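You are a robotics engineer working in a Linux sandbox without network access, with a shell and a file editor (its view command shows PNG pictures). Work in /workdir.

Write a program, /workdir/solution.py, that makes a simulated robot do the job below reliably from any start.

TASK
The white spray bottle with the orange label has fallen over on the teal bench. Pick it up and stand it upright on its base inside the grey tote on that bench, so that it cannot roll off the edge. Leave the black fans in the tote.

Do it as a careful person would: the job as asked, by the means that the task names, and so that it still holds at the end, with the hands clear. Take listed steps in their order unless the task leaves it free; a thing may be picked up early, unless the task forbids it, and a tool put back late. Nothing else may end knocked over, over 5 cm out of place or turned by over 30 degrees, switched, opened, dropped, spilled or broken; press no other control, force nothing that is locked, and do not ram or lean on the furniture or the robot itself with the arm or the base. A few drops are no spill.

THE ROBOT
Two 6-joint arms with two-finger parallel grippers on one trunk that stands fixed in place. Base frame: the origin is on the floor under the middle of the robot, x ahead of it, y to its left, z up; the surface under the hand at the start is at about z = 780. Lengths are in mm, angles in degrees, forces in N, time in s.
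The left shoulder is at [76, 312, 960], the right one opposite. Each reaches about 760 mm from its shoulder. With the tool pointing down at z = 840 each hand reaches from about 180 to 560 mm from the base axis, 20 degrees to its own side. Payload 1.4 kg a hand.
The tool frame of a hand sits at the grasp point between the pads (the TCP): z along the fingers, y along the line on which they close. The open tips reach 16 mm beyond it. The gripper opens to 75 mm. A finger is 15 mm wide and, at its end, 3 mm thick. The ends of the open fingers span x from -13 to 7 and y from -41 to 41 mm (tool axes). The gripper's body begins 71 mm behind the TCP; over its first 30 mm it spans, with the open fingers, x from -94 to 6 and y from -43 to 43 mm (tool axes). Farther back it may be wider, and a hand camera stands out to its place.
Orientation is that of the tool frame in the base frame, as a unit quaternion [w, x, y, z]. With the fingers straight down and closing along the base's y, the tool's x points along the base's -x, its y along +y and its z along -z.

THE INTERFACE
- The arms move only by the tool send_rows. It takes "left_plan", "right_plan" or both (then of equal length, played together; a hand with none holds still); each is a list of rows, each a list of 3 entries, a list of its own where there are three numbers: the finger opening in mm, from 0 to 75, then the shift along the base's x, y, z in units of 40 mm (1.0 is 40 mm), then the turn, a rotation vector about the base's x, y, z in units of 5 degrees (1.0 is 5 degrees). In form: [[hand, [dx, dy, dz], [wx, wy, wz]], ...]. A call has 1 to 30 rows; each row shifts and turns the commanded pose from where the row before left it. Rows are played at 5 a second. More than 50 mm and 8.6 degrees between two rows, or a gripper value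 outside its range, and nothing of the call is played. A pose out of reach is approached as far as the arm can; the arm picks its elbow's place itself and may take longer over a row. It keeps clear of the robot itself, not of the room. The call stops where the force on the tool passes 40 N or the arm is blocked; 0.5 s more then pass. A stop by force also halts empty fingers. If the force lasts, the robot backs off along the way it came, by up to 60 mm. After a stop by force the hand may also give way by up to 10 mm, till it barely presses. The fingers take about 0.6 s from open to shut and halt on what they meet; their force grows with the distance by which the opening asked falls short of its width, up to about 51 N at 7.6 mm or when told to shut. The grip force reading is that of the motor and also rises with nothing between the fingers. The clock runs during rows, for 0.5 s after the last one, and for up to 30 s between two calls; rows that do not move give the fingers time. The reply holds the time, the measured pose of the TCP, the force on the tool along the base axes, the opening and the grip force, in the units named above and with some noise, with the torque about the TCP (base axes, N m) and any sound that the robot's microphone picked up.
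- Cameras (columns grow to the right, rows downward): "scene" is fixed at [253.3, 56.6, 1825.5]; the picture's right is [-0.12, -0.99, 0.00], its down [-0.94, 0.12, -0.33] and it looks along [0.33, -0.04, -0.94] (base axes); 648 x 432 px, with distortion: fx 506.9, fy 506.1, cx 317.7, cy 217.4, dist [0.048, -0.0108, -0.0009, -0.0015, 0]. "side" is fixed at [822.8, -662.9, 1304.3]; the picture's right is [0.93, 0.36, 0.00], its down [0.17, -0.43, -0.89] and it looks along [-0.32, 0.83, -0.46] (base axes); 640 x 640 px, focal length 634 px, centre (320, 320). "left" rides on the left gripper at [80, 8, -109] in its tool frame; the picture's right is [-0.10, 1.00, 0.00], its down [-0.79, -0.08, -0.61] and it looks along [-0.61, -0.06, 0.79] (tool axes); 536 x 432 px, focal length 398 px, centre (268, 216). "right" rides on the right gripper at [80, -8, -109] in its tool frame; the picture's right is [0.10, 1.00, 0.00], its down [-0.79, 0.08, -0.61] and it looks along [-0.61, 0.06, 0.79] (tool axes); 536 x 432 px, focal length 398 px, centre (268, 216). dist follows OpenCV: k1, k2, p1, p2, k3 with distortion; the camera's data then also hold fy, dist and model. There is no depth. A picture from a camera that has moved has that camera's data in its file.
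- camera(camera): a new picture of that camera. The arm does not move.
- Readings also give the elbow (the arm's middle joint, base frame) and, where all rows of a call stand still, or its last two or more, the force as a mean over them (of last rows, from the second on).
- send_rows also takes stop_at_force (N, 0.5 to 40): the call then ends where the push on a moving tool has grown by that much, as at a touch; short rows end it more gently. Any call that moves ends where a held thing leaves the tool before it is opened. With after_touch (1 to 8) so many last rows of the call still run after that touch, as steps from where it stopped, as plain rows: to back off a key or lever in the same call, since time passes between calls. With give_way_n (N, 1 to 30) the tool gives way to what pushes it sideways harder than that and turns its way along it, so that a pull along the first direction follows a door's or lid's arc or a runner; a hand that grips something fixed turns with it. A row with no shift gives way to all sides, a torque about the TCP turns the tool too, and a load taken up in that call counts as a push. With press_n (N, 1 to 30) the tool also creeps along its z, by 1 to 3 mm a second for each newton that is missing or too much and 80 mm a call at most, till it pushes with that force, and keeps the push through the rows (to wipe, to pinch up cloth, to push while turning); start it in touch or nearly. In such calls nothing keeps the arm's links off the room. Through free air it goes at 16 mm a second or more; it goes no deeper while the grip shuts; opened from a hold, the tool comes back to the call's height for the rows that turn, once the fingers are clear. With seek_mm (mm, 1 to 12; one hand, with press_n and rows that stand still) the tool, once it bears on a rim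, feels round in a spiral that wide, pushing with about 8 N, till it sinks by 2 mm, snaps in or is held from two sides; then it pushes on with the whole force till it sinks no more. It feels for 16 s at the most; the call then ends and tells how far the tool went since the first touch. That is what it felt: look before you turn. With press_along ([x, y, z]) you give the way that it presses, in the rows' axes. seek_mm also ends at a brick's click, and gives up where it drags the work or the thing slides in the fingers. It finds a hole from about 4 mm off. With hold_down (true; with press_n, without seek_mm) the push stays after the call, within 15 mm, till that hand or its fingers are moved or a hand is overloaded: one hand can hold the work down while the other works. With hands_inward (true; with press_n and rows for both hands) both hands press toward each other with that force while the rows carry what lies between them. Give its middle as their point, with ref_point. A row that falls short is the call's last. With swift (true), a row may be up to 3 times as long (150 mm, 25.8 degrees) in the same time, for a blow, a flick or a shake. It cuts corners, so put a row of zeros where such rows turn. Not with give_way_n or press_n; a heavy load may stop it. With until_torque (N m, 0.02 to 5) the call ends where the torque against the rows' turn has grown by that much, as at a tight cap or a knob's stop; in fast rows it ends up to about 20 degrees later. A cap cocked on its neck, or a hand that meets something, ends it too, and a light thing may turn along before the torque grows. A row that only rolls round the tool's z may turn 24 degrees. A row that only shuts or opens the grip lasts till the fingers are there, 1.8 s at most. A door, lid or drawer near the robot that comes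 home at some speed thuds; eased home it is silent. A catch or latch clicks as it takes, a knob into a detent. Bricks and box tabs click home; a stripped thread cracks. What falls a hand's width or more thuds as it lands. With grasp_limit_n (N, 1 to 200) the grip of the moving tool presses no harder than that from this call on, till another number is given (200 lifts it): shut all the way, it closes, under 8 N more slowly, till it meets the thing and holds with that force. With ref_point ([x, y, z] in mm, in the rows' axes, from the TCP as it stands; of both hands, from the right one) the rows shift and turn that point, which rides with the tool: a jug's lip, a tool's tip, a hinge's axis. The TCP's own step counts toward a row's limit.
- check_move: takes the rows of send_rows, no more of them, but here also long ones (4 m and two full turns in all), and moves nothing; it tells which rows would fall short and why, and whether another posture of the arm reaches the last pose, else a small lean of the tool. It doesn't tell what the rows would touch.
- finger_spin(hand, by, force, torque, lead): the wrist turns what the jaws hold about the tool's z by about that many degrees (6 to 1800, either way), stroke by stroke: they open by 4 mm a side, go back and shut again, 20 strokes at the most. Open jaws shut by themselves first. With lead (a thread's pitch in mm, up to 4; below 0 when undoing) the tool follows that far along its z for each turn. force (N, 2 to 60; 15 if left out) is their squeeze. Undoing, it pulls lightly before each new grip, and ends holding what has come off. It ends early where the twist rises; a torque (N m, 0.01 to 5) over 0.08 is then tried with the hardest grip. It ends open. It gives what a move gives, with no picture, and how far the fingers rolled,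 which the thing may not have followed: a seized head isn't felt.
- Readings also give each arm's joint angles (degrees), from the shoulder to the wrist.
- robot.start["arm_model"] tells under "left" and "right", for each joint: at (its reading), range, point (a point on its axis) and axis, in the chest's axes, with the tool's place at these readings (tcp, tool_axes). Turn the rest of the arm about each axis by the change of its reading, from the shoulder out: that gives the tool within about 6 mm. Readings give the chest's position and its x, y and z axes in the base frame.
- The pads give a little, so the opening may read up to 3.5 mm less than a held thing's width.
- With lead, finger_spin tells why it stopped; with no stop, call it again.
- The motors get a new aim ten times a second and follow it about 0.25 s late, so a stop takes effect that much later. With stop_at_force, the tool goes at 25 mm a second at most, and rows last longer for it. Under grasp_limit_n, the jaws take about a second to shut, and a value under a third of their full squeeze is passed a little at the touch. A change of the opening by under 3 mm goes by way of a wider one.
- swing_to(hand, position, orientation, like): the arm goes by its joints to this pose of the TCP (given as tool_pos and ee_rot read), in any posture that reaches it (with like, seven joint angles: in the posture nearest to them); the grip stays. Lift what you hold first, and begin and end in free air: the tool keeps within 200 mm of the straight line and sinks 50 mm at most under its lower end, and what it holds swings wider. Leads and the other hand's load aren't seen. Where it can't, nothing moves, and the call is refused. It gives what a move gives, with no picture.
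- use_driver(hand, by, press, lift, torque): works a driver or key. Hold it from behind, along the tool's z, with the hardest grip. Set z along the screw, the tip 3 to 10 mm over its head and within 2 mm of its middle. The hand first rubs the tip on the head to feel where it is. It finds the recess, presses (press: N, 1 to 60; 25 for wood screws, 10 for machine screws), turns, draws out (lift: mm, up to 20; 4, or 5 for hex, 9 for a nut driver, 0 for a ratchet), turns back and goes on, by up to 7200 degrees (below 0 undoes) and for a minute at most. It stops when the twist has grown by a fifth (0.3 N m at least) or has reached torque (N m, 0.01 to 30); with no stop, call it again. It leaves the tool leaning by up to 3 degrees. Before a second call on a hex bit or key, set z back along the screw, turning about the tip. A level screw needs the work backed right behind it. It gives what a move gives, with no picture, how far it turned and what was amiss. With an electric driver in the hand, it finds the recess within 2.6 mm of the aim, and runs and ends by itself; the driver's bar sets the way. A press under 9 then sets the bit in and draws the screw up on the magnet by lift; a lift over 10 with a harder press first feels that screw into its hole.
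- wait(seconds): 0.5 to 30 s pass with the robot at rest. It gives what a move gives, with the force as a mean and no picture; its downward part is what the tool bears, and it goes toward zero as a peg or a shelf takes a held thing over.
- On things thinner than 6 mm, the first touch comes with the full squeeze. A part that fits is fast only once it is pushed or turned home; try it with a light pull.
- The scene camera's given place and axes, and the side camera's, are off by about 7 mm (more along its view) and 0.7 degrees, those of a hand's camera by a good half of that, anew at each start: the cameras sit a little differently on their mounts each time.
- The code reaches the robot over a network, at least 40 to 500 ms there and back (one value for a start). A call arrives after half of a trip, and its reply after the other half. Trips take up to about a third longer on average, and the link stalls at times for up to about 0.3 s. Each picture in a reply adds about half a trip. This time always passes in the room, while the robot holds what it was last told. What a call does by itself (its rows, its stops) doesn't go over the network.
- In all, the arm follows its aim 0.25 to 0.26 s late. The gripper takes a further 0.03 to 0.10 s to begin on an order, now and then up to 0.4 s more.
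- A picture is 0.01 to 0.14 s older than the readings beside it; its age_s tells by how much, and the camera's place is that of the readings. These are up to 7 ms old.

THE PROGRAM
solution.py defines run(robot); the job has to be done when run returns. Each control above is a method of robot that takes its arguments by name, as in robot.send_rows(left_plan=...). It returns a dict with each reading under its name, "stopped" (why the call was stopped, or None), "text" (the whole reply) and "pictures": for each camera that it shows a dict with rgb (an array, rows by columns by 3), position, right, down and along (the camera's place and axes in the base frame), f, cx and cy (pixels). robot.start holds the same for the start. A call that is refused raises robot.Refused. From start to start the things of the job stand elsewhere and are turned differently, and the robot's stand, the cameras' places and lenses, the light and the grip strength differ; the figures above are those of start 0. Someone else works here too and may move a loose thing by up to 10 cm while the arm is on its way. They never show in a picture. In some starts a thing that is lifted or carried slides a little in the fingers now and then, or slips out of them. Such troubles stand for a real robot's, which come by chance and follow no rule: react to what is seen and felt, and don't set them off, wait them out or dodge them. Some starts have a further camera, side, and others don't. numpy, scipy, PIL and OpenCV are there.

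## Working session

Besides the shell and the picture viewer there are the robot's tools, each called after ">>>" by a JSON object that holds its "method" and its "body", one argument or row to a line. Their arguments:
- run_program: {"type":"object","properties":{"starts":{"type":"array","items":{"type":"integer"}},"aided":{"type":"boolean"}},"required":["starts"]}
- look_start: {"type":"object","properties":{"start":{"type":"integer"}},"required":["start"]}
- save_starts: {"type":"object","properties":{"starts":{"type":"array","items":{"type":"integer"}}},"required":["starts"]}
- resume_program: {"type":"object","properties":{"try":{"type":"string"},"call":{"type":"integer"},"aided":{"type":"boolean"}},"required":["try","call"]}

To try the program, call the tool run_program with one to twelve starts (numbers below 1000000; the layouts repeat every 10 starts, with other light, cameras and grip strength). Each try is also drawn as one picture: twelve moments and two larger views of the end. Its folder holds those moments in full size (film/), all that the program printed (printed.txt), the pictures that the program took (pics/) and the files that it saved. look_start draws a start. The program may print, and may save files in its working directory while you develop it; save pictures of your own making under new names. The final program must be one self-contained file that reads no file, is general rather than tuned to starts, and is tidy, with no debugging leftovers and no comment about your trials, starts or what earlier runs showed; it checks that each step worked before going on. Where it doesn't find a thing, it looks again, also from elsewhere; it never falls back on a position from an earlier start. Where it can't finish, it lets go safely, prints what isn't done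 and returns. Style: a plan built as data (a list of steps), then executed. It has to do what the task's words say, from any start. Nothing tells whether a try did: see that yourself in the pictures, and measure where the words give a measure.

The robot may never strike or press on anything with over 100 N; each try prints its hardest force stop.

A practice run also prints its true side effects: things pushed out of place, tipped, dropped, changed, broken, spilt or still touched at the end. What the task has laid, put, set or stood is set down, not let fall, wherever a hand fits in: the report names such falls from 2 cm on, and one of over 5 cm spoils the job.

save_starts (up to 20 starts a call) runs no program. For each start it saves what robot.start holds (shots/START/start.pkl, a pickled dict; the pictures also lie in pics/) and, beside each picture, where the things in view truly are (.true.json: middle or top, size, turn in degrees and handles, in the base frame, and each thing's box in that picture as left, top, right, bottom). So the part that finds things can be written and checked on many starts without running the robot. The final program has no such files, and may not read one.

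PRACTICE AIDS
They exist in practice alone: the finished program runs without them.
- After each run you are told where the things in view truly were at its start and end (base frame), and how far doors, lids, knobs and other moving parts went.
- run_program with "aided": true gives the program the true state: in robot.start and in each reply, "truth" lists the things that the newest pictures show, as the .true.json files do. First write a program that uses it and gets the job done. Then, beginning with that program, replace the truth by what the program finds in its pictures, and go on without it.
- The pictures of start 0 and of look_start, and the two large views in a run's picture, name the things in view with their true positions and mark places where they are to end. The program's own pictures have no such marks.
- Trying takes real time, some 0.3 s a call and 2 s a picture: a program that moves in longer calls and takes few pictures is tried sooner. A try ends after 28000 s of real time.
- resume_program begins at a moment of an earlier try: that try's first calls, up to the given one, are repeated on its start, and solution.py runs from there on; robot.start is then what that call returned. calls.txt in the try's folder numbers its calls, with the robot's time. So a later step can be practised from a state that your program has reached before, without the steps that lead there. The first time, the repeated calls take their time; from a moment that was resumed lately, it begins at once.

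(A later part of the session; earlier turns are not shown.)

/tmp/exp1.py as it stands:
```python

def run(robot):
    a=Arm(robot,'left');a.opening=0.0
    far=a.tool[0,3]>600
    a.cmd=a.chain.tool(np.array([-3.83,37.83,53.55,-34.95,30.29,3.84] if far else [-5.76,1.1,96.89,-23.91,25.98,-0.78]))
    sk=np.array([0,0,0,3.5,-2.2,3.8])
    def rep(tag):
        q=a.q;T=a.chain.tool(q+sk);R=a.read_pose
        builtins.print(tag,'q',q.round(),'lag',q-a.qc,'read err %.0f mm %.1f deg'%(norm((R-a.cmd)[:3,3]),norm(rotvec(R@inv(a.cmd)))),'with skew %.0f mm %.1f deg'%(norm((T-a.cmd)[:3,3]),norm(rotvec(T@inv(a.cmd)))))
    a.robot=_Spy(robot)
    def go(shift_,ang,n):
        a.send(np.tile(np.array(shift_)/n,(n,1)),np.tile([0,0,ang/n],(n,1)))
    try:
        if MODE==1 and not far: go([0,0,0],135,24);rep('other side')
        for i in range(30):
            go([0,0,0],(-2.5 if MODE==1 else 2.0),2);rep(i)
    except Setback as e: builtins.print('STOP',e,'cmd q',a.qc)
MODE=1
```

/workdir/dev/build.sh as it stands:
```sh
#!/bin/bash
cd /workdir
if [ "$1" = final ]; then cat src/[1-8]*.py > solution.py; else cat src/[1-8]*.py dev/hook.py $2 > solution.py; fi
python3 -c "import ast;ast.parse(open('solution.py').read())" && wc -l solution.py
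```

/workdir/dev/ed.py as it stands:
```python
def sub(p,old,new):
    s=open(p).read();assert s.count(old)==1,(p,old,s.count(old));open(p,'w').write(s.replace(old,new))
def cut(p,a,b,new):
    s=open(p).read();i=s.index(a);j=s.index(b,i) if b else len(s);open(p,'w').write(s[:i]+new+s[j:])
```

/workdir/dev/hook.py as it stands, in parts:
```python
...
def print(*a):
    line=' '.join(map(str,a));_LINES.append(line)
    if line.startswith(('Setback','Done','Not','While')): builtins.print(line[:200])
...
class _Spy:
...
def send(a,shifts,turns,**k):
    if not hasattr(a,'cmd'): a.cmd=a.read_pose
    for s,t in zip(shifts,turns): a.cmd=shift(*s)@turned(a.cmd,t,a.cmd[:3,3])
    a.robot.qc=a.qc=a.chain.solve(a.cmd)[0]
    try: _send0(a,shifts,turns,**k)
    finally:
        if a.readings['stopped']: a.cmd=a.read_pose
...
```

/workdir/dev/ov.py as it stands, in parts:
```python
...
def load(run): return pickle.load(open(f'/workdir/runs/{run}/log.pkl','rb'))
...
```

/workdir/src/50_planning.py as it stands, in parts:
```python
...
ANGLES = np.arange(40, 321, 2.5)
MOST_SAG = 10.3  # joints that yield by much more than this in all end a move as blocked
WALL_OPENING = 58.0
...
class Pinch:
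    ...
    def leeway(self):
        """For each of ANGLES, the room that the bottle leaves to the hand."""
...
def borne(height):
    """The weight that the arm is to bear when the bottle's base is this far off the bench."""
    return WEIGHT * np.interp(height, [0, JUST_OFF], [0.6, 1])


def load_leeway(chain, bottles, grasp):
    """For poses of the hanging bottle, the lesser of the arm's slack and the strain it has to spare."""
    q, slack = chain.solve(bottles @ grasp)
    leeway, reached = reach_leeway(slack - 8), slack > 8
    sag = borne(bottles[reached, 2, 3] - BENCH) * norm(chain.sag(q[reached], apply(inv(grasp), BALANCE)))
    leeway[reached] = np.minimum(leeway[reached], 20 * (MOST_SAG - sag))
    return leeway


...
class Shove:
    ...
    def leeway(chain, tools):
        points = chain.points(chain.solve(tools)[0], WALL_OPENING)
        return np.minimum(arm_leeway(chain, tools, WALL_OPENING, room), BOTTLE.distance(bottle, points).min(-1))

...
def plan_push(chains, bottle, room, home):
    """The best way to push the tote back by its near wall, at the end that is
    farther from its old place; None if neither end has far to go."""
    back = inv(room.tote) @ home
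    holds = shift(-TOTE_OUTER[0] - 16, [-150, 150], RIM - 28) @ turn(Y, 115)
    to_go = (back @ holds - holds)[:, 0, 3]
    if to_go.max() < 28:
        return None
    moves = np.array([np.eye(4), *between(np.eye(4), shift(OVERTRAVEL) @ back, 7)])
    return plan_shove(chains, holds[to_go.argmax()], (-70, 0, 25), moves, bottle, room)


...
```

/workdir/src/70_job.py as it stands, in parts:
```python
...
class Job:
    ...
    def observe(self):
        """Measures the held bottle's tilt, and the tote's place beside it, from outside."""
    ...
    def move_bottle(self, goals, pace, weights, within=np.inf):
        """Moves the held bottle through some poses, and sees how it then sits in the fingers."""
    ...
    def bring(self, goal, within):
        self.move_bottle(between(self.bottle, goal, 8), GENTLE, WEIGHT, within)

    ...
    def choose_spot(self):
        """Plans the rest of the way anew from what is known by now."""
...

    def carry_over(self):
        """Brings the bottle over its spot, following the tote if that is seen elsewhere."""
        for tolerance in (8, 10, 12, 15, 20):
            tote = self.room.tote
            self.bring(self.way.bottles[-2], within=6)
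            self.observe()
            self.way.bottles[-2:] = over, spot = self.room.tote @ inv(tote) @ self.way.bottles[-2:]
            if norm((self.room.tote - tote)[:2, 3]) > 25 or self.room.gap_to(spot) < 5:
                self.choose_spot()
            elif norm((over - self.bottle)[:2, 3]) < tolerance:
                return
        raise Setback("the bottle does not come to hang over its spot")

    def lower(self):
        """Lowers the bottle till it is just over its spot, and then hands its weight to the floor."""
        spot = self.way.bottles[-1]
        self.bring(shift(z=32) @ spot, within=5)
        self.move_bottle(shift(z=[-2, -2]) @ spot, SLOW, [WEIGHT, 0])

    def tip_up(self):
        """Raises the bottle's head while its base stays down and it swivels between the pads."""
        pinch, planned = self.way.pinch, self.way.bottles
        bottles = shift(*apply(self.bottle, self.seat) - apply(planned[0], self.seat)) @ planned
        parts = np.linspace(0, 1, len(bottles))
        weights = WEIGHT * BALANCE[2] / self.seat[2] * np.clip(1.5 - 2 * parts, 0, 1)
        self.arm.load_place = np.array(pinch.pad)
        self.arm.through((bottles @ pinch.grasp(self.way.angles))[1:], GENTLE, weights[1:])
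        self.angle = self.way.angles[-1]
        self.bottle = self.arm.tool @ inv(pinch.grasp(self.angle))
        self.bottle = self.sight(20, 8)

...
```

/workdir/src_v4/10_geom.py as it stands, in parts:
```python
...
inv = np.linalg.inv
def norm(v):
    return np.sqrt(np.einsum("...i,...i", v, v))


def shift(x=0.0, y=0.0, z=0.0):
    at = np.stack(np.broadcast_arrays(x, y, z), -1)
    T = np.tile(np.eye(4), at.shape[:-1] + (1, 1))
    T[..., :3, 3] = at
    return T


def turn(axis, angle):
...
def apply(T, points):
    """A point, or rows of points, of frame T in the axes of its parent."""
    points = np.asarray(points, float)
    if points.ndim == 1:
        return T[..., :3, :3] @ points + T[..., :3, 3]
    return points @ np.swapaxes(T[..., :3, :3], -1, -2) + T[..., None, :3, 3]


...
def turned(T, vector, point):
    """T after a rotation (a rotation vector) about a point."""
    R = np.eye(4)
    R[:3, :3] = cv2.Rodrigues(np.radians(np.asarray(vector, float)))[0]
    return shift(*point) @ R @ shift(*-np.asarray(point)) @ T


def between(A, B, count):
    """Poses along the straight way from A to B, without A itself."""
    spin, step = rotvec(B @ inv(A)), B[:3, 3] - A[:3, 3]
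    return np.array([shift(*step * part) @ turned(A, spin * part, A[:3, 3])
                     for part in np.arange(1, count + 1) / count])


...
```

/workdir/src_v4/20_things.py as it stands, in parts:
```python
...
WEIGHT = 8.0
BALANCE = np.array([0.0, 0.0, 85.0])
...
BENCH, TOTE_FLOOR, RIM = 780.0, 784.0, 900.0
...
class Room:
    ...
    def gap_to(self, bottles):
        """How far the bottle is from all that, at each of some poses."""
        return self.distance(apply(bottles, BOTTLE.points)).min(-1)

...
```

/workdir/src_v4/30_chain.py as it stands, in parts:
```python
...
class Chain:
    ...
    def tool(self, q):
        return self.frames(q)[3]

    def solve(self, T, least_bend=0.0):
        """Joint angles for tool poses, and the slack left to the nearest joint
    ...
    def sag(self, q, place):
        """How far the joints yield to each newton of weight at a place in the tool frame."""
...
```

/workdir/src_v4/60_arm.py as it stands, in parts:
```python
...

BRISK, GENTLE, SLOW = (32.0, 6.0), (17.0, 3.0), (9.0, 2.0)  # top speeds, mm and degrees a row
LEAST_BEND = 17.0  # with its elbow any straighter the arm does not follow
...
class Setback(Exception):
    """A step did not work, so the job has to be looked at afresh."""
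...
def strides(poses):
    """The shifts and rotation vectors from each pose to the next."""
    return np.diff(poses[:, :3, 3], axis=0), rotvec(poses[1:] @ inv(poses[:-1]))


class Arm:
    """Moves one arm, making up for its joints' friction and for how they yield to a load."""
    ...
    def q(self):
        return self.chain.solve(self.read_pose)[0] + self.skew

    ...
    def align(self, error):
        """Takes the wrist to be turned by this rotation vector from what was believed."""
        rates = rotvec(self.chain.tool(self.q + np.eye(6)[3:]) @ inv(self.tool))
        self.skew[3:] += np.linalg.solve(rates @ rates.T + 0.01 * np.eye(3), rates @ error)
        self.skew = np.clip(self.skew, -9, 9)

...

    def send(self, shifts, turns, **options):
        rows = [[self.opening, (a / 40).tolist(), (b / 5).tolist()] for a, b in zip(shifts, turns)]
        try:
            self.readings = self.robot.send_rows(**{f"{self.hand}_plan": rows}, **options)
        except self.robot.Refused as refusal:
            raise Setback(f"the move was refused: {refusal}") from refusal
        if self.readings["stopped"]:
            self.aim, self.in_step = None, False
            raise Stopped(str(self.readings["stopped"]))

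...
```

>>> {"method": "resume_program", "body": {
  "try": "runs/027_start76",
  "call": 49,
  "aided": true
}}

```text
start 76: the program ran to its end; ended at 199 s after 30 calls; force stops 0; side effects: spray is still touched; picture: runs/029_start76/film.png
truly, at the start (base frame, mm): spray bottle middle [397.0, 199.0, 833.0], turned -77.0 degrees; grey fan tote 3 top [780.0, 153.0, 784.0], turned 0.0 degrees; spare fan middle [837.0, 155.0, 793.0], turned 45.0 degrees; spray bottle trigger middle [305.0, 202.0, 799.0], turned to -0.0 degrees (shut 0.0, open 20.0)
truly, at the end (base frame, mm): spray bottle middle [672.0, 214.0, 1035.0], turned -2.0 degrees; grey fan tote 3 top [780.0, 153.0, 784.0], turned 0.0 degrees; spare fan middle [837.0, 155.0, 793.0], turned 45.0 degrees; spray bottle trigger middle [639.0, 198.0, 1125.0], turned to -0.0 degrees (shut 0.0, open 20.0); grey fan tote 3 middle [780.0, 153.0, 840.0], turned 90.0 degrees; spare fan middle [852.0, 274.0, 793.0], turned 95.0 degrees; spare fan middle [851.0, 30.0, 793.0], turned 26.0 degrees
truly, parts that move: spray bottle trigger turns from 0 (shut) to 20 (open) degrees: -0 at the start, -0 to -0 on the way, -0 at the end
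kew 121 mm 28.2 deg
10 q [  1.  28.  76. -19.  54.  -5.] lag [-0.8  4.9  3.9  6.  -1.4  9.3] read err 109 mm 21.5 deg with skew 121 mm 28.2 deg
11 q [  2.  28.  77. -19.  56.  -5.] lag [-1.   5.   3.9  5.4 -2.  10.1] read err 108 mm 21.5 deg with skew 121 mm 28.1 deg
12 q [  2.  27.  78. -19.  59.  -6.] lag [-1.   4.9  4.1  5.2 -1.8 10.4] read err 109 mm 21.3 deg with skew 122 mm 27.9 deg
13 q [  3.  26.  78. -19.  61.  -7.] lag [-1.   4.9  4.   5.1 -1.9 10.7] read err 108 mm 21.1 deg with skew 122 mm 27.7 deg
14 q [  4.  26.  79. -19.  64.  -7.] lag [-1.   4.9  4.   4.9 -1.7 11.1] read err 109 mm 21.0 deg with skew 122 mm 27.4 deg
15 q [  5.  25.  80. -19.  66.  -8.] lag [-1.1  4.7  4.2  4.7 -1.9 11.6] read err 108 mm 20.9 deg with skew 122 mm 27.3 deg
16 q [  5.  25.  80. -18.  70.  -8.] lag [-1.   4.7  4.1  4.7 -1.4 12. ] read err 108 mm 20.9 deg with skew 122 mm 27.1 deg
17 q [  6.  24.  81. -19.  72.  -9.] lag [-0.9  4.4  4.6  4.3 -1.4 12.3] read err 108 mm 20.5 deg with skew 122 mm 26.7 deg
18 q [  7.  24.  81. -19.  75.  -9.] lag [-1.1  4.5  4.6  4.1 -1.4 12.8] read err 108 mm 20.4 deg with skew 123 mm 26.5 deg
19 q [  7.  24.  81. -19.  77.  -9.] lag [-1.3  4.4  4.6  4.1 -2.  13.2] read err 108 mm 20.4 deg with skew 123 mm 26.4 deg
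20 q [  8.  24.  82. -19.  80. -10.] lag [-1.1  4.3  4.9  3.8 -1.3 13.4] read err 108 mm 19.9 deg with skew 123 mm 25.8 deg
21 q [  9.  24.  82. -19.  83. -11.] lag [-0.9  4.4  4.9  3.8 -1.2 13.3] read err 109 mm 19.5 deg with skew 124 mm 25.3 deg
22 q [ 10.  23.  82. -19.  85. -11.] lag [-1.2  4.1  5.3  3.5 -1.6 14. ] read err 108 mm 19.5 deg with skew 123 mm 25.2 deg
23 q [ 11.  23.  82. -19.  88. -12.] lag [-1.   4.1  5.3  3.5 -1.4 14.4] read err 109 mm 19.4 deg with skew 124 mm 24.9 deg
24 q [ 11.  23.  82. -19.  90. -12.] lag [-1.3  3.9  5.5  3.5 -2.  14.8] read err 108 mm 19.2 deg with skew 124 mm 24.7 deg
25 q [ 12.  24.  82. -19.  94. -13.] lag [-1.2  3.7  5.9  3.5 -1.3 14.6] read err 109 mm 18.7 deg with skew 124 mm 24.0 deg
26 q [ 13.  24.  82. -19.  96. -13.] lag [-1.4  3.3  6.4  3.4 -1.3 15.1] read err 109 mm 18.5 deg with skew 124 mm 23.7 deg
27 q [ 14.  24.  82. -19.  99. -14.] lag [-1.3  3.   6.9  3.4 -1.2 15.3] read err 109 mm 18.3 deg with skew 124 mm 23.3 deg
28 q [ 15.  24.  82. -19. 102. -14.] lag [-1.3  2.5  7.4  3.7 -1.  15.6] read err 109 mm 18.2 deg with skew 124 mm 23.1 deg
29 q [ 15.  24.  81. -18. 104. -15.] lag [-1.3  2.5  7.4  3.9 -1.3 15.8] read err 109 mm 17.9 deg with skew 125 mm 22.7 deg
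```

```bash
cd /workdir; dev/build.sh dev /tmp/exp1.py
```

```text
1769 solution.py
```

>>> {"method": "resume_program", "body": {
  "try": "runs/027_start76",
  "call": 45,
  "aided": true
}}

```text
start 76: the program ran to its end; ended at 188 s after 24 calls; force stops 0; side effects: spray is still touched; picture: runs/030_start76/film.png
truly, at the start (base frame, mm): spray bottle middle [397.0, 199.0, 833.0], turned -77.0 degrees; grey fan tote 3 top [780.0, 153.0, 784.0], turned 0.0 degrees; spare fan middle [837.0, 155.0, 793.0], turned 45.0 degrees; spray bottle trigger middle [305.0, 202.0, 799.0], turned to -0.0 degrees (shut 0.0, open 20.0)
truly, at the end (base frame, mm): spray bottle middle [466.0, 224.0, 995.0], turned -7.0 degrees; grey fan tote 3 top [780.0, 153.0, 784.0], turned 0.0 degrees; spare fan middle [837.0, 155.0, 793.0], turned 45.0 degrees; spray bottle trigger middle [463.0, 201.0, 1090.0], turned to -0.0 degrees (shut 0.0, open 20.0); grey fan tote 3 middle [780.0, 153.0, 840.0], turned 90.0 degrees
truly, parts that move: spray bottle trigger turns from 0 (shut) to 20 (open) degrees: -0 at the start, -0 to -0 on the way, -0 at the end
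d err 38 mm 20.0 deg with skew 43 mm 22.2 deg
4 q [ 35.  15.  89. -32. 167. -37.] lag [  0.1 -47.5  75.5  93.5  -2.2 118.6] read err 40 mm 20.9 deg with skew 47 mm 23.2 deg
5 q [ 35.  13.  91. -29. 164. -34.] lag [ -0.2 -49.3  76.8  87.3  -6.7 112. ] read err 39 mm 21.2 deg with skew 47 mm 23.6 deg
6 q [ 35.  11.  92. -25. 161. -31.] lag [ -0.5 -51.2  78.6  78.2 -11.5 101.7] read err 42 mm 22.2 deg with skew 51 mm 24.6 deg
7 q [ 34.   9.  93. -21. 158. -28.] lag [ -1.  -34.3  43.4  81.9 -15.4  86.9] read err 43 mm 22.7 deg with skew 53 mm 25.2 deg
8 q [ 34.   8.  95. -19. 155. -26.] lag [ -1.5 -25.8  27.8  71.2 -18.1  68.8] read err 44 mm 22.7 deg with skew 55 mm 25.2 deg
9 q [ 34.   6.  96. -17. 151. -25.] lag [ -1.9 -20.   20.   56.6 -20.7  51.8] read err 47 mm 23.4 deg with skew 58 mm 25.9 deg
10 q [ 33.   4.  97. -15. 148. -23.] lag [ -2.3 -16.2  15.9  45.  -22.4  39.7] read err 49 mm 23.8 deg with skew 60 mm 26.4 deg
11 q [ 32.   3.  98. -13. 145. -22.] lag [ -3.1 -14.1  14.3  36.3 -24.1  31.1] read err 51 mm 24.3 deg with skew 63 mm 26.8 deg
12 q [ 32.   2.  99. -12. 141. -21.] lag [ -3.7 -12.5  13.2  30.1 -25.2  25. ] read err 53 mm 24.5 deg with skew 65 mm 27.2 deg
13 q [ 31.   0. 100. -10. 138. -20.] lag [ -4.2 -11.6  12.9  25.9 -26.2  20.8] read err 56 mm 25.0 deg with skew 69 mm 27.7 deg
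14 q [ 30.  -1. 102.  -9. 135. -19.] lag [ -4.9 -10.9  12.5  22.6 -27.2  17.7] read err 57 mm 25.1 deg with skew 71 mm 27.9 deg
15 q [ 29.  -2. 103.  -9. 131. -19.] lag [ -5.4 -10.3  12.4  19.7 -28.   15. ] read err 60 mm 25.4 deg with skew 73 mm 28.2 deg
16 q [ 28.  -3. 103.  -7. 128. -18.] lag [ -6.1  -9.5  11.6  18.4 -28.7  13.4] read err 61 mm 25.5 deg with skew 76 mm 28.4 deg
17 q [ 27.  -4. 105.  -7. 124. -18.] lag [ -6.8  -8.9  11.5  16.5 -29.5  11.6] read err 64 mm 25.7 deg with skew 78 mm 28.6 deg
18 q [ 26.  -5. 105.  -5. 121. -17.] lag [ -7.4  -8.2  10.6  16.4 -30.1  10.8] read err 66 mm 26.0 deg with skew 81 mm 29.0 deg
19 q [ 25.  -6. 106.  -6. 118. -17.] lag [ -7.9  -7.7  10.6  14.8 -30.5   9.8] read err 68 mm 25.8 deg with skew 83 mm 28.9 deg
20 q [ 24.  -7. 107.  -4. 114. -16.] lag [ -8.5  -6.9  10.   14.5 -31.4   9.1] read err 72 mm 26.3 deg with skew 87 mm 29.6 deg
21 q [ 22.  -8. 107.  -4. 110. -16.] lag [ -9.2  -6.4   9.3  13.9 -32.2   8.4] read err 72 mm 26.4 deg with skew 88 mm 29.8 deg
STOP the move was stopped in row 2 (left hand): the arm was blocked; the commanded pose is now the measured one cmd q [ 30.8  -2.5  98.8 -16.9 138.7 -23.1]
```

```bash
cd /workdir; head -3 runs/029_start76/printed.txt | cut -c1-200; head -2 runs/030_start76/printed.txt | cut -c1-200; sed -i 's/go(\[0,0,0\],135,24)/go([0,0,0],88,16)/' /tmp/exp1.py; dev/build.sh dev /tmp/exp1.py
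```

```text
0 q [ -4.  41.  59. -22.  29.   5.] lag [-0.6  5.1  2.9 11.5 -3.8  3.6] read err 111 mm 22.9 deg with skew 120 mm 30.2 deg
1 q [ -4.  39.  61. -21.  31.   4.] lag [-0.7  5.2  2.8 10.8 -3.3  4.5] read err 110 mm 22.8 deg with skew 119 mm 30.0 deg
2 q [ -3.  38.  64. -21.  33.   2.] lag [-0.7  5.1  3.2  9.8 -3.1  5.1] read err 110 mm 22.6 deg with skew 120 mm 29.7 deg
other side q [ 35.  35.  68. -94. 179. -96.] lag [  1.5 -27.8  54.5  52.6  19.9  80.6] read err 34 mm 22.0 deg with skew 29 mm 22.0 deg
0 q [ 35.  29.  78. -74. 179. -74.] lag [  1.3 -33.1  64.   69.4  17.6  99.6] read err 49 mm 19.9 deg with skew 48 mm 20.7 deg
1769 solution.py
```

>>> {"method": "resume_program", "body": {
  "try": "runs/027_start76",
  "call": 45,
  "aided": true
}}

```text
start 76: the program ran to its end; ended at 176 s after 14 calls; force stops 0; side effects: spray is still touched; picture: runs/031_start76/film.png
truly, at the start (base frame, mm): spray bottle middle [397.0, 199.0, 833.0], turned -77.0 degrees; grey fan tote 3 top [780.0, 153.0, 784.0], turned 0.0 degrees; spare fan middle [837.0, 155.0, 793.0], turned 45.0 degrees; spray bottle trigger middle [305.0, 202.0, 799.0], turned to -0.0 degrees (shut 0.0, open 20.0)
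truly, at the end (base frame, mm): spray bottle middle [466.0, 222.0, 995.0], turned -6.0 degrees; grey fan tote 3 top [780.0, 153.0, 784.0], turned 0.0 degrees; spare fan middle [837.0, 155.0, 793.0], turned 45.0 degrees; spray bottle trigger middle [462.0, 199.0, 1089.0], turned to -0.0 degrees (shut 0.0, open 20.0); grey fan tote 3 middle [780.0, 153.0, 840.0], turned 90.0 degrees
truly, parts that move: spray bottle trigger turns from 0 (shut) to 20 (open) degrees: -0 at the start, -0 to -0 on the way, -0 at the end
other side q [ 33.   5.  97. -17. 152. -25.] lag [-0.2  1.4  3.1  5.2 -0.   3.1] read err 46 mm 7.2 deg with skew 56 mm 8.3 deg
0 q [ 33.   5.  97. -16. 149. -24.] lag [0.2 2.8 1.8 4.7 0.6 2.9] read err 48 mm 7.0 deg with skew 59 mm 8.2 deg
1 q [ 33.   4.  98. -14. 146. -23.] lag [0.4 3.2 1.8 5.  0.3 2.7] read err 52 mm 7.9 deg with skew 64 mm 9.3 deg
2 q [ 32.   2.  99. -13. 143. -22.] lag [0.2 3.  1.7 5.3 0.2 2.7] read err 53 mm 8.1 deg with skew 65 mm 9.7 deg
3 q [ 31.   1. 100. -11. 140. -20.] lag [0.3 2.9 1.6 6.1 0.4 2.9] read err 54 mm 8.6 deg with skew 67 mm 10.4 deg
4 q [ 30.  -1. 102. -11. 136. -20.] lag [ 0.2  2.8  2.2  5.6 -0.2  2.5] read err 57 mm 9.0 deg with skew 70 mm 11.0 deg
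5 q [ 30.  -2. 103.  -9. 133. -19.] lag [ 0.3  2.9  2.2  5.9 -0.3  2.4] read err 59 mm 9.5 deg with skew 73 mm 11.7 deg
6 q [ 29.  -3. 104.  -9. 129. -19.] lag [0.4 2.9 2.3 5.9 0.  2.3] read err 61 mm 9.8 deg with skew 75 mm 12.1 deg
7 q [ 28.  -4. 104.  -7. 126. -18.] lag [ 0.3  2.9  2.   6.7 -0.2  2.5] read err 63 mm 10.3 deg with skew 77 mm 12.9 deg
8 q [ 27.  -5. 105.  -6. 122. -17.] lag [0.4 2.9 1.9 7.5 0.1 2.3] read err 65 mm 11.2 deg with skew 80 mm 13.8 deg
9 q [ 26.  -6. 106.  -5. 119. -16.] lag [ 0.4  2.7  2.3  7.5 -0.2  2.5] read err 69 mm 11.6 deg with skew 84 mm 14.5 deg
10 q [ 24.  -7. 107.  -4. 115. -16.] lag [ 0.4  3.   2.2  8.  -0.2  2.4] read err 72 mm 12.3 deg with skew 87 mm 15.4 deg
11 q [ 23.  -8. 107.  -4. 111. -16.] lag [ 0.1  2.6  2.4  7.9 -0.7  2. ] read err 72 mm 12.4 deg with skew 87 mm 15.7 deg
STOP the move was stopped in row 2 (left hand): the arm was blocked; the commanded pose is now the measured one cmd q [ 21.3 -11.  105.4 -11.6 107.5 -17.4]
```

```bash
cd /workdir; cat > /tmp/exp.py <<'E'

def run(robot):
    a=Arm(robot,'left');a.opening=0.0
    q0=np.array([-5.76,1.1,96.89,-23.91,25.98,-0.78]);a.cmd=a.chain.tool(q0)
    a.robot=_Spy(robot)
    def rep(tag): builtins.print(tag,a.readings['t'],'q',a.q.round(),'lag',a.q-a.qc)
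    try:
        for ang,drop in ((38,4),(0,3),(0,2),(0,1.5),(0,1),(0,0.5),(0,0)):
            G=turned(a.cmd,[0,0,ang],a.cmd[:3,3]);qg=a.chain.solve(G)[0]
            up=a.chain.tool(qg-[0,0,0,drop,0,0])
            P=np.array([a.cmd,*between(a.cmd,up,8),up,up,G])
            a.send(*strides(P));rep((ang,drop))
    except Setback as e: builtins.print('STOP',ang,drop,e,'cmd q',a.qc)
E
dev/build.sh dev /tmp/exp.py
```

```text
1764 solution.py
```

>>> {"method": "resume_program", "body": {
  "try": "runs/027_start76",
  "call": 45,
  "aided": true
}}

```text
start 76: the program ran to its end; ended at 159 s after 1 calls; force stops 0; side effects: spray is still touched; picture: runs/032_start76/film.png
truly, at the start (base frame, mm): spray bottle middle [397.0, 199.0, 833.0], turned -77.0 degrees; grey fan tote 3 top [780.0, 153.0, 784.0], turned 0.0 degrees; spare fan middle [837.0, 155.0, 793.0], turned 45.0 degrees; spray bottle trigger middle [305.0, 202.0, 799.0], turned to -0.0 degrees (shut 0.0, open 20.0)
truly, at the end (base frame, mm): spray bottle middle [458.0, 223.0, 985.0], turned -24.0 degrees; grey fan tote 3 top [780.0, 153.0, 784.0], turned 0.0 degrees; spare fan middle [837.0, 155.0, 793.0], turned 45.0 degrees; spray bottle trigger middle [458.0, 218.0, 1083.0], turned to -0.0 degrees (shut 0.0, open 20.0); grey fan tote 3 middle [780.0, 153.0, 840.0], turned 90.0 degrees
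truly, parts that move: spray bottle trigger turns from 0 (shut) to 20 (open) degrees: -0 at the start, -0 to -0 on the way, -0 at the end
STOP 38 4 the move was stopped in row 11 (left hand): the arm was blocked; the commanded pose is now the measured one cmd q [ 11.1 -12.5 106.5 -11.   80.  -13.9]
```

```bash
cd /workdir; python3 - <<'E'
exec(open('dev/ed.py').read())
p='src/50_planning.py'
sub(p,"MOST_SAG = 10.3  # joints that yield by much more than this in all end a move as blocked","MOST_SAG = 9.2  # how far a joint may yield to the bottle's weight")
sub(p,"""    sag = borne(bottles[reached, 2, 3] - BENCH) * norm(chain.sag(q[reached], apply(inv(grasp), BALANCE)))
    leeway[reached] = np.minimum(leeway[reached], 20 * (MOST_SAG - sag))""","""    sag = np.abs(chain.sag(q[reached], apply(inv(grasp), BALANCE))).max(-1)
    leeway[reached] = np.minimum(leeway[reached], 20 * (MOST_SAG - sag * borne(bottles[reached, 2, 3] - BENCH)))""")
sub(p,"RIM - 28) @ turn(Y, 115)","RIM - 24) @ turn(Y, 104)")
p='src/60_arm.py'
sub(p,"BRISK, GENTLE, SLOW = (32.0, 6.0), (17.0, 3.0), (9.0, 2.0)  # top speeds, mm and degrees a row",
"BRISK, STEADY, GENTLE, SLOW = (32, 6), (22, 4), (17, 3), (9, 2)  # top speeds, mm and degrees a row\nMOST_LAG = 10.5  # a joint that ends a call much farther off its aim counts as blocked")
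sub(p,"0.01 * np.eye(3), rates @ error","0.08 * np.eye(3), rates @ error")
sub(p,'''    def send(self, shifts''','''    def can_halt(self, tools):
        """At which of some tool poses a call may end while the arm bears the whole load."""
        lag = WEIGHT * self.chain.sag(self.chain.solve(tools)[0], self.load_place) + self.skew
        return np.abs(lag).max(-1) < MOST_LAG

    def send(self, shifts''')
p='src/70_job.py'
cut(p,"    def carry_over","    def tip_up",'''    def carry_over(self):
        """Brings the bottle over its spot, or as near as the wrist can hold it still,
        and follows the tote if that is seen elsewhere."""
        for tolerance in (8, 10, 12, 15, 20):
            tote, way = self.room.tote, np.array([self.bottle, *between(self.bottle, self.way.bottles[-2], 8)])
            halt = way[np.flatnonzero(self.arm.can_halt(way @ self.grasp)).max(initial=0)]
            self.bring(halt, within=6)
            self.observe()
            move = self.room.tote @ inv(tote)
            self.way.bottles[-2:] = move @ self.way.bottles[-2:]
            if norm((self.room.tote - tote)[:2, 3]) > 25 or self.room.gap_to(self.way.bottles[-1]) < 5:
                self.choose_spot()
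            elif norm((move @ halt - self.bottle)[:2, 3]) < tolerance:
                return
        raise Setback("the bottle does not come to hang over its spot")

    def lower(self):
        """Lowers the bottle till it is just over its spot, and then hands its weight to the floor."""
        over, spot = self.way.bottles[-2:]
        across = between(self.bottle, over, 4)
        pace = GENTLE if norm((over - self.bottle)[:3, 3]) < 70 else STEADY  # so that one call does it
        self.move_bottle(np.concatenate([across, between(over, shift(z=32) @ spot, 8)]), pace, WEIGHT, within=5)
        self.move_bottle(shift(z=[-2, -2]) @ spot, SLOW, [WEIGHT, 0])

''')
E
cd dev; python3 t7.py | cut -c1-260; cd ..; dev/build.sh dev
```

```text
0 carry cost 1.03 left seat [ -2.   0. 253.] az 0 ang 90.0->90.0 pitch 90->90 end [707. 102. 784.] yaw 30 top 945 gap 28 slack 23 lee 27 load [34. 19. 19. 18. 19.] lean 10 q5 [125. 155. 155. 151. 150.] 4.4
1 raise cost 0.68 left seat [ -2.   0. 253.] az 0 ang 260.0->130.0 pitch 11->50 end [453. 205. 780.] yaw -6 top 833 gap 74 slack 31 lee 24 load 0 lean 6 q5 [100.  98.] 0.7
    [260.  255.  245.  232.5 220.  207.5 197.5 187.5 180.  172.5 165.  157.5 150.  142.5 137.5 130. ]
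1 carry cost 0.99 left seat [ -2.   0. 253.] az 0 ang 100.0->100.0 pitch 80->80 end [682. 113. 784.] yaw 30 top 945 gap 32 slack 19 lee 23 load [27. 17. 17. 15. 21.] lean 10 q5 [103. 157. 157. 150. 148.] 1.9
2 carry cost 0.82 left seat [ -2.   0. 253.] az 0 ang 90.0->90.0 pitch 90->90 end [689. 128. 784.] yaw -60 top 943 gap 39 slack 25 lee 29 load [33. 21. 21. 22. 26.] lean 6 q5 [118.  27.  27.  32.  32.] 3.6
3 carry cost 0.98 left seat [ -2.   0. 253.] az 0 ang 90.0->90.0 pitch 90->90 end [666.  14. 784.] yaw -75 top 945 gap 37 slack 20 lee 24 load [34. 16. 16. 19. 19.] lean 10 q5 [107.  22.  22.  26.  27.] 4.1
4 raise cost 0.65 left seat [ -2.   0. 253.] az 0 ang 257.5->130.0 pitch 13->50 end [465. 198. 780.] yaw -6 top 833 gap 62 slack 34 lee 28 load 0 lean 6 q5 [102.  99.] 0.9
    [257.5 250.  240.  227.5 215.  205.  195.  185.  177.5 170.  162.5 155.  147.5 142.5 137.5 130. ]
4 carry cost 0.77 left seat [ -2.   0. 253.] az 0 ang 100.0->100.0 pitch 80->80 end [674. 310. 784.] yaw 45 top 943 gap 32 slack 25 lee 29 load [29. 21. 21. 22. 28.] lean 6 q5 [104. 153. 153. 147. 146.] 1.9
5 carry cost 1.99 left seat [ -2.   0. 253.] az 0 ang 80.0->80.0 pitch 100->100 end [716.   4. 784.] yaw 15 top 945 gap 19 slack 10 lee 14 load [19. 22. 29.  4.  6.] lean 10 q5 [111. 142. 142. 139. 139.] 8.3
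6 raise cost 0.60 left seat [ -2.   0. 253.] az 0 ang 257.5->132.5 pitch 13->48 end [510. 200. 780.] yaw -6 top 833 gap 67 slack 40 lee 28 load 0 lean 6 q5 [101.  97.] 0.8
    [257.5 247.5 237.5 227.5 217.5 207.5 197.5 190.  182.5 175.  167.5 160.  152.5 145.  137.5 132.5]
6 carry cost 1.06 left seat [ -2.   0. 253.] az 0 ang 90.0->90.0 pitch 90->90 end [724. 143. 784.] yaw -60 top 945 gap 31 slack 19 lee 23 load [29. 17. 17. 15. 15.] lean 10 q5 [101.  23.  23.  30.  31.] 3.1
7 raise NONE 0.8
1762 solution.py
```

```bash
cd /workdir; ls; wc -l src/*.py; cat dev/build.sh; dev/build.sh dev; ls -t runs 2>/dev/null | head -3
```

```text
dev
pics
runs
shots
solution.py
src
src_v1
src_v2
src_v3
src_v4
start0
  132 src/10_geom.py
  160 src/20_things.py
  100 src/30_chain.py
  314 src/40_vision.py
  336 src/50_planning.py
  152 src/60_arm.py
  467 src/70_job.py
 1661 total
#!/bin/bash
cd /workdir
if [ "$1" = final ]; then cat src/[1-8]*.py > solution.py; else cat src/[1-8]*.py dev/hook.py $2 > solution.py; fi
python3 -c "import ast;ast.parse(open('solution.py').read())" && wc -l solution.py
1762 solution.py
032_start76
031_start76
030_start76
```

>>> {"method": "run_program", "body": {
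  "starts": [80,81,82,83,84,85,86,87,96,97,116,117],
  "aided": true
}}

```text
start 80: the program ran to its end; ended at 115 s after 35 calls; force stops 0; side effects: none; picture: runs/033_start80/film.png
truly, at the start (base frame, mm): spray bottle middle [512.0, 100.0, 915.0], turned 0.0 degrees; grey fan tote 3 top [763.0, 0.0, 784.0], turned 0.0 degrees; spare fan middle [820.0, 2.0, 793.0], turned 45.0 degrees; spray bottle trigger middle [476.0, 100.0, 1005.0], turned to -0.0 degrees (shut 0.0, open 20.0)
truly, at the end (base frame, mm): spray bottle middle [704.0, 106.0, 919.0], turned 30.0 degrees; grey fan tote 3 top [763.0, 0.0, 784.0], turned 0.0 degrees; spare fan middle [820.0, 2.0, 793.0], turned 45.0 degrees
truly, parts that move: spray bottle trigger turns from 0 (shut) to 20 (open) degrees: -0 at the start, -0 to -0 on the way, -0 at the end
Done: the bottle stands upright in the tote.

start 81: the program ran to its end; ended at 178 s after 54 calls; force stops 0; side effects: none; picture: runs/033_start81/film.png
truly, at the start (base frame, mm): spray bottle middle [340.0, 204.0, 833.0], turned -78.0 degrees; grey fan tote 3 top [730.0, 43.0, 784.0], turned 0.0 degrees; spare fan middle [787.0, 45.0, 793.0], turned 45.0 degrees; spray bottle trigger middle [249.0, 207.0, 799.0], turned to -0.0 degrees (shut 0.0, open 20.0)
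truly, at the end (base frame, mm): spray bottle middle [678.0, 108.0, 919.0], turned 30.0 degrees; grey fan tote 3 top [730.0, 43.0, 784.0], turned 0.0 degrees; spare fan middle [787.0, 45.0, 793.0], turned 45.0 degrees
truly, parts that move: spray bottle trigger turns from 0 (shut) to 20 (open) degrees: -0 at the start, -0 to -0 on the way, -0 at the end
Done: the bottle stands upright in the tote.

start 82: the program ran to its end; ended at 192 s after 56 calls; force stops 0; side effects: none; picture: runs/033_start82/film.png
truly, at the start (base frame, mm): spray bottle middle [512.0, 150.0, 915.0], turned 0.0 degrees; grey fan tote 3 top [745.0, 50.0, 784.0], turned 0.0 degrees; spare fan middle [802.0, 52.0, 793.0], turned 45.0 degrees; spray bottle trigger middle [476.0, 150.0, 1005.0], turned to -0.0 degrees (shut 0.0, open 20.0)
truly, at the end (base frame, mm): spray bottle middle [676.0, 108.0, 919.0], turned -60.0 degrees; grey fan tote 3 top [745.0, 50.0, 784.0], turned 0.0 degrees; spare fan middle [802.0, 52.0, 793.0], turned 45.0 degrees
truly, parts that move: spray bottle trigger turns from 0 (shut) to 20 (open) degrees: -0 at the start, -0 to -0 on the way, -0 at the end
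Setback: the move was stopped in row 10 (left hand): the held thing left the tool; the commanded pose is now the measured one
Done: the bottle stands upright in the tote.

start 83: the program ran to its end; ended at 125 s after 36 calls; force stops 0; side effects: none; picture: runs/033_start83/film.png
truly, at the start (base frame, mm): spray bottle middle [562.0, 200.0, 915.0], turned 0.0 degrees; grey fan tote 3 top [730.0, -56.0, 784.0], turned 0.0 degrees; spare fan middle [787.0, -54.0, 793.0], turned 45.0 degrees; spray bottle trigger middle [526.0, 200.0, 1005.0], turned to -0.0 degrees (shut 0.0, open 20.0)
truly, at the end (base frame, mm): spray bottle middle [660.0, 12.0, 919.0], turned -74.0 degrees; grey fan tote 3 top [730.0, -56.0, 784.0], turned 0.0 degrees; spare fan middle [787.0, -54.0, 793.0], turned 45.0 degrees
truly, parts that move: spray bottle trigger turns from 0 (shut) to 20 (open) degrees: -0 at the start, -0 to -0 on the way, -0 at the end
Done: the bottle stands upright in the tote.

start 84: the program ran to its end; ended at 196 s after 61 calls; force stops 0; side effects: none; picture: runs/033_start84/film.png
truly, at the start (base frame, mm): spray bottle middle [352.0, 197.0, 833.0], turned -77.0 degrees; grey fan tote 3 top [730.0, 264.0, 784.0], turned 0.0 degrees; spare fan middle [787.0, 266.0, 793.0], turned 45.0 degrees; spray bottle trigger middle [261.0, 200.0, 799.0], turned to -0.0 degrees (shut 0.0, open 20.0)
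truly, at the end (base frame, mm): spray bottle middle [678.0, 305.0, 919.0], turned 45.0 degrees; grey fan tote 3 top [730.0, 264.0, 784.0], turned 0.0 degrees; spare fan middle [787.0, 266.0, 793.0], turned 45.0 degrees; spray bottle trigger middle [652.0, 279.0, 1009.0], turned to -0.0 degrees (shut 0.0, open 20.0)
truly, parts that move: spray bottle trigger turns from 0 (shut) to 20 (open) degrees: -0 at the start, -0 to -0 on the way, -0 at the end
Done: the bottle stands upright in the tote.

start 85: the program ran to its end; ended at 233 s after 70 calls; force stops 0; side effects: none; picture: runs/033_start85/film.png
truly, at the start (base frame, mm): spray bottle middle [612.0, 150.0, 915.0], turned 0.0 degrees; grey fan tote 3 top [780.0, -114.0, 784.0], turned 0.0 degrees; spare fan middle [837.0, -112.0, 793.0], turned 45.0 degrees; grey fan tote 3 middle [780.0, -114.0, 840.0], turned 90.0 degrees
truly, at the end (base frame, mm): spray bottle middle [714.0, -148.0, 919.0], turned 60.0 degrees; grey fan tote 3 top [780.0, -114.0, 784.0], turned 0.0 degrees; spare fan middle [837.0, -112.0, 793.0], turned 45.0 degrees
truly, parts that move: spray bottle trigger turns from 0 (shut) to 20 (open) degrees: -0 at the start, -0 to -0 on the way, -0 at the end
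Done: the bottle stands upright in the tote.

start 86: the program ran to its end; ended at 262 s after 78 calls; force stops 0; side effects: none; picture: runs/033_start86/film.png
truly, at the start (base frame, mm): spray bottle middle [397.0, 199.0, 833.0], turned -77.0 degrees; grey fan tote 3 top [780.0, 153.0, 784.0], turned 0.0 degrees; spare fan middle [837.0, 155.0, 793.0], turned 45.0 degrees; spray bottle trigger middle [305.0, 202.0, 799.0], turned to -0.0 degrees (shut 0.0, open 20.0)
truly, at the end (base frame, mm): spray bottle middle [706.0, 192.0, 919.0], turned -59.0 degrees; grey fan tote 3 top [780.0, 153.0, 784.0], turned 0.0 degrees; spare fan middle [837.0, 155.0, 793.0], turned 45.0 degrees
truly, parts that move: spray bottle trigger turns from 0 (shut) to 20 (open) degrees: -0 at the start, -0 to -0 on the way, -0 at the end
Setback: the move was stopped in row 12 (left hand): the held thing left the tool; the commanded pose is now the measured one
Done: the bottle stands upright in the tote.

start 87: the program ran to its end; ended at 375 s after 75 calls; force stops 0; side effects: side tote was pushed out of place; picture: runs/033_start87/film.png
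truly, at the start (base frame, mm): spray bottle middle [754.0, 185.0, 868.0], turned -85.0 degrees; grey fan tote 3 top [708.0, 50.0, 784.0], turned 0.0 degrees; spare fan middle [765.0, 51.0, 793.0], turned 46.0 degrees
truly, at the end (base frame, mm): spray bottle middle [597.0, 161.0, 817.0], turned -74.0 degrees; grey fan tote 3 top [630.0, 55.0, 784.0], turned 16.0 degrees; spare fan middle [690.0, 68.0, 793.0], turned 61.0 degrees
truly, parts that move: spray bottle trigger turns from 0 (shut) to 20 (open) degrees: -0 at the start, -0 to -0 on the way, -0 at the end
Setback: the move was stopped in row 17 (left hand): the held thing left the tool; the commanded pose is now the measured one
While backing off: there is nothing between the fingers
Setback: the move was stopped in row 14 (left hand): the held thing left the tool; the commanded pose is now the measured one
Setback: no arm has a clear way for the next move
Setback: no arm has a clear way for the next move
Setback: no arm has a clear way for the next move
Setback: no arm has a clear way for the next move
Setback: no arm has a clear way for the next move
Setback: no arm has a clear way for the next move
Setback: no arm has a clear way for the next move
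Setback: no arm has a clear way for the next move
Setback: no arm has a clear way for the next move
Setback: no arm has a clear way for the next move
Setback: no arm has a clear way for the next move
Not done: the bottle was not seen to stand upright in the tote.

start 96: the program ran to its end; ended at 207 s after 56 calls; force stops 0; side effects: none; picture: runs/033_start96/film.png
truly, at the start (base frame, mm): spray bottle middle [397.0, 199.0, 833.0], turned -77.0 degrees; grey fan tote 3 top [780.0, 153.0, 784.0], turned 0.0 degrees; spare fan middle [837.0, 155.0, 793.0], turned 45.0 degrees; spray bottle trigger middle [305.0, 202.0, 799.0], turned to -0.0 degrees (shut 0.0, open 20.0)
truly, at the end (base frame, mm): spray bottle middle [689.0, 195.0, 919.0], turned 32.0 degrees; grey fan tote 3 top [780.0, 153.0, 784.0], turned 0.0 degrees; spare fan middle [837.0, 155.0, 793.0], turned 45.0 degrees
truly, parts that move: spray bottle trigger turns from 0 (shut) to 20 (open) degrees: -0 at the start, -0 to -0 on the way, -0 at the end
Setback: the move was stopped in row 24 (left hand): the arm was blocked; the commanded pose is now the measured one
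While backing off: the move was stopped in row 28 (left hand): the arm was blocked; the commanded pose is now the measured one
Done: the bottle stands upright in the tote.

start 97: the program ran to its end; ended at 213 s after 57 calls; force stops 0; side effects: none; picture: runs/033_start97/film.png
truly, at the start (base frame, mm): spray bottle middle [754.0, 185.0, 868.0], turned -85.0 degrees; grey fan tote 3 top [708.0, 50.0, 784.0], turned 0.0 degrees; spare fan middle [765.0, 51.0, 793.0], turned 46.0 degrees
truly, at the end (base frame, mm): spray bottle middle [618.0, 189.0, 919.0], turned -81.0 degrees; grey fan tote 3 top [712.0, 73.0, 784.0], turned 2.0 degrees; spare fan middle [774.0, 68.0, 793.0], turned 46.0 degrees; spray bottle trigger middle [612.0, 225.0, 1009.0], turned to -0.0 degrees (shut 0.0, open 20.0)
truly, parts that move: spray bottle trigger turns from 0 (shut) to 20 (open) degrees: -0 at the start, -0 to -0 on the way, -0 at the end
Done: the bottle stands upright in the tote.

start 116: the program ran to its end; ended at 174 s after 57 calls; force stops 0; side effects: none; picture: runs/033_start116/film.png
truly, at the start (base frame, mm): spray bottle middle [397.0, 199.0, 833.0], turned -77.0 degrees; grey fan tote 3 top [780.0, 153.0, 784.0], turned 0.0 degrees; spare fan middle [837.0, 155.0, 793.0], turned 45.0 degrees; spray bottle trigger middle [305.0, 202.0, 799.0], turned to -0.0 degrees (shut 0.0, open 20.0)
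truly, at the end (base frame, mm): spray bottle middle [711.0, 193.0, 919.0], turned -59.0 degrees; grey fan tote 3 top [780.0, 153.0, 784.0], turned 0.0 degrees; spare fan middle [837.0, 155.0, 793.0], turned 45.0 degrees
truly, parts that move: spray bottle trigger turns from 0 (shut) to 20 (open) degrees: -0 at the start, -0 to -0 on the way, -0 at the end
Done: the bottle stands upright in the tote.

start 117: the program ran to its end; ended at 243 s after 65 calls; force stops 0; side effects: none; picture: runs/033_start117/film.png
truly, at the start (base frame, mm): spray bottle middle [754.0, 185.0, 868.0], turned -85.0 degrees; grey fan tote 3 top [708.0, 50.0, 784.0], turned 0.0 degrees; spare fan middle [765.0, 51.0, 793.0], turned 46.0 degrees
truly, at the end (base frame, mm): spray bottle middle [597.0, 181.0, 919.0], turned -82.0 degrees; grey fan tote 3 top [707.0, 60.0, 784.0], turned 1.0 degrees; spare fan middle [768.0, 58.0, 793.0], turned 46.0 degrees; spray bottle trigger middle [592.0, 217.0, 1009.0], turned to -0.0 degrees (shut 0.0, open 20.0)
truly, parts that move: spray bottle trigger turns from 0 (shut) to 20 (open) degrees: -0 at the start, -0 to -0 on the way, -0 at the end
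Done: the bottle stands upright in the tote.
```

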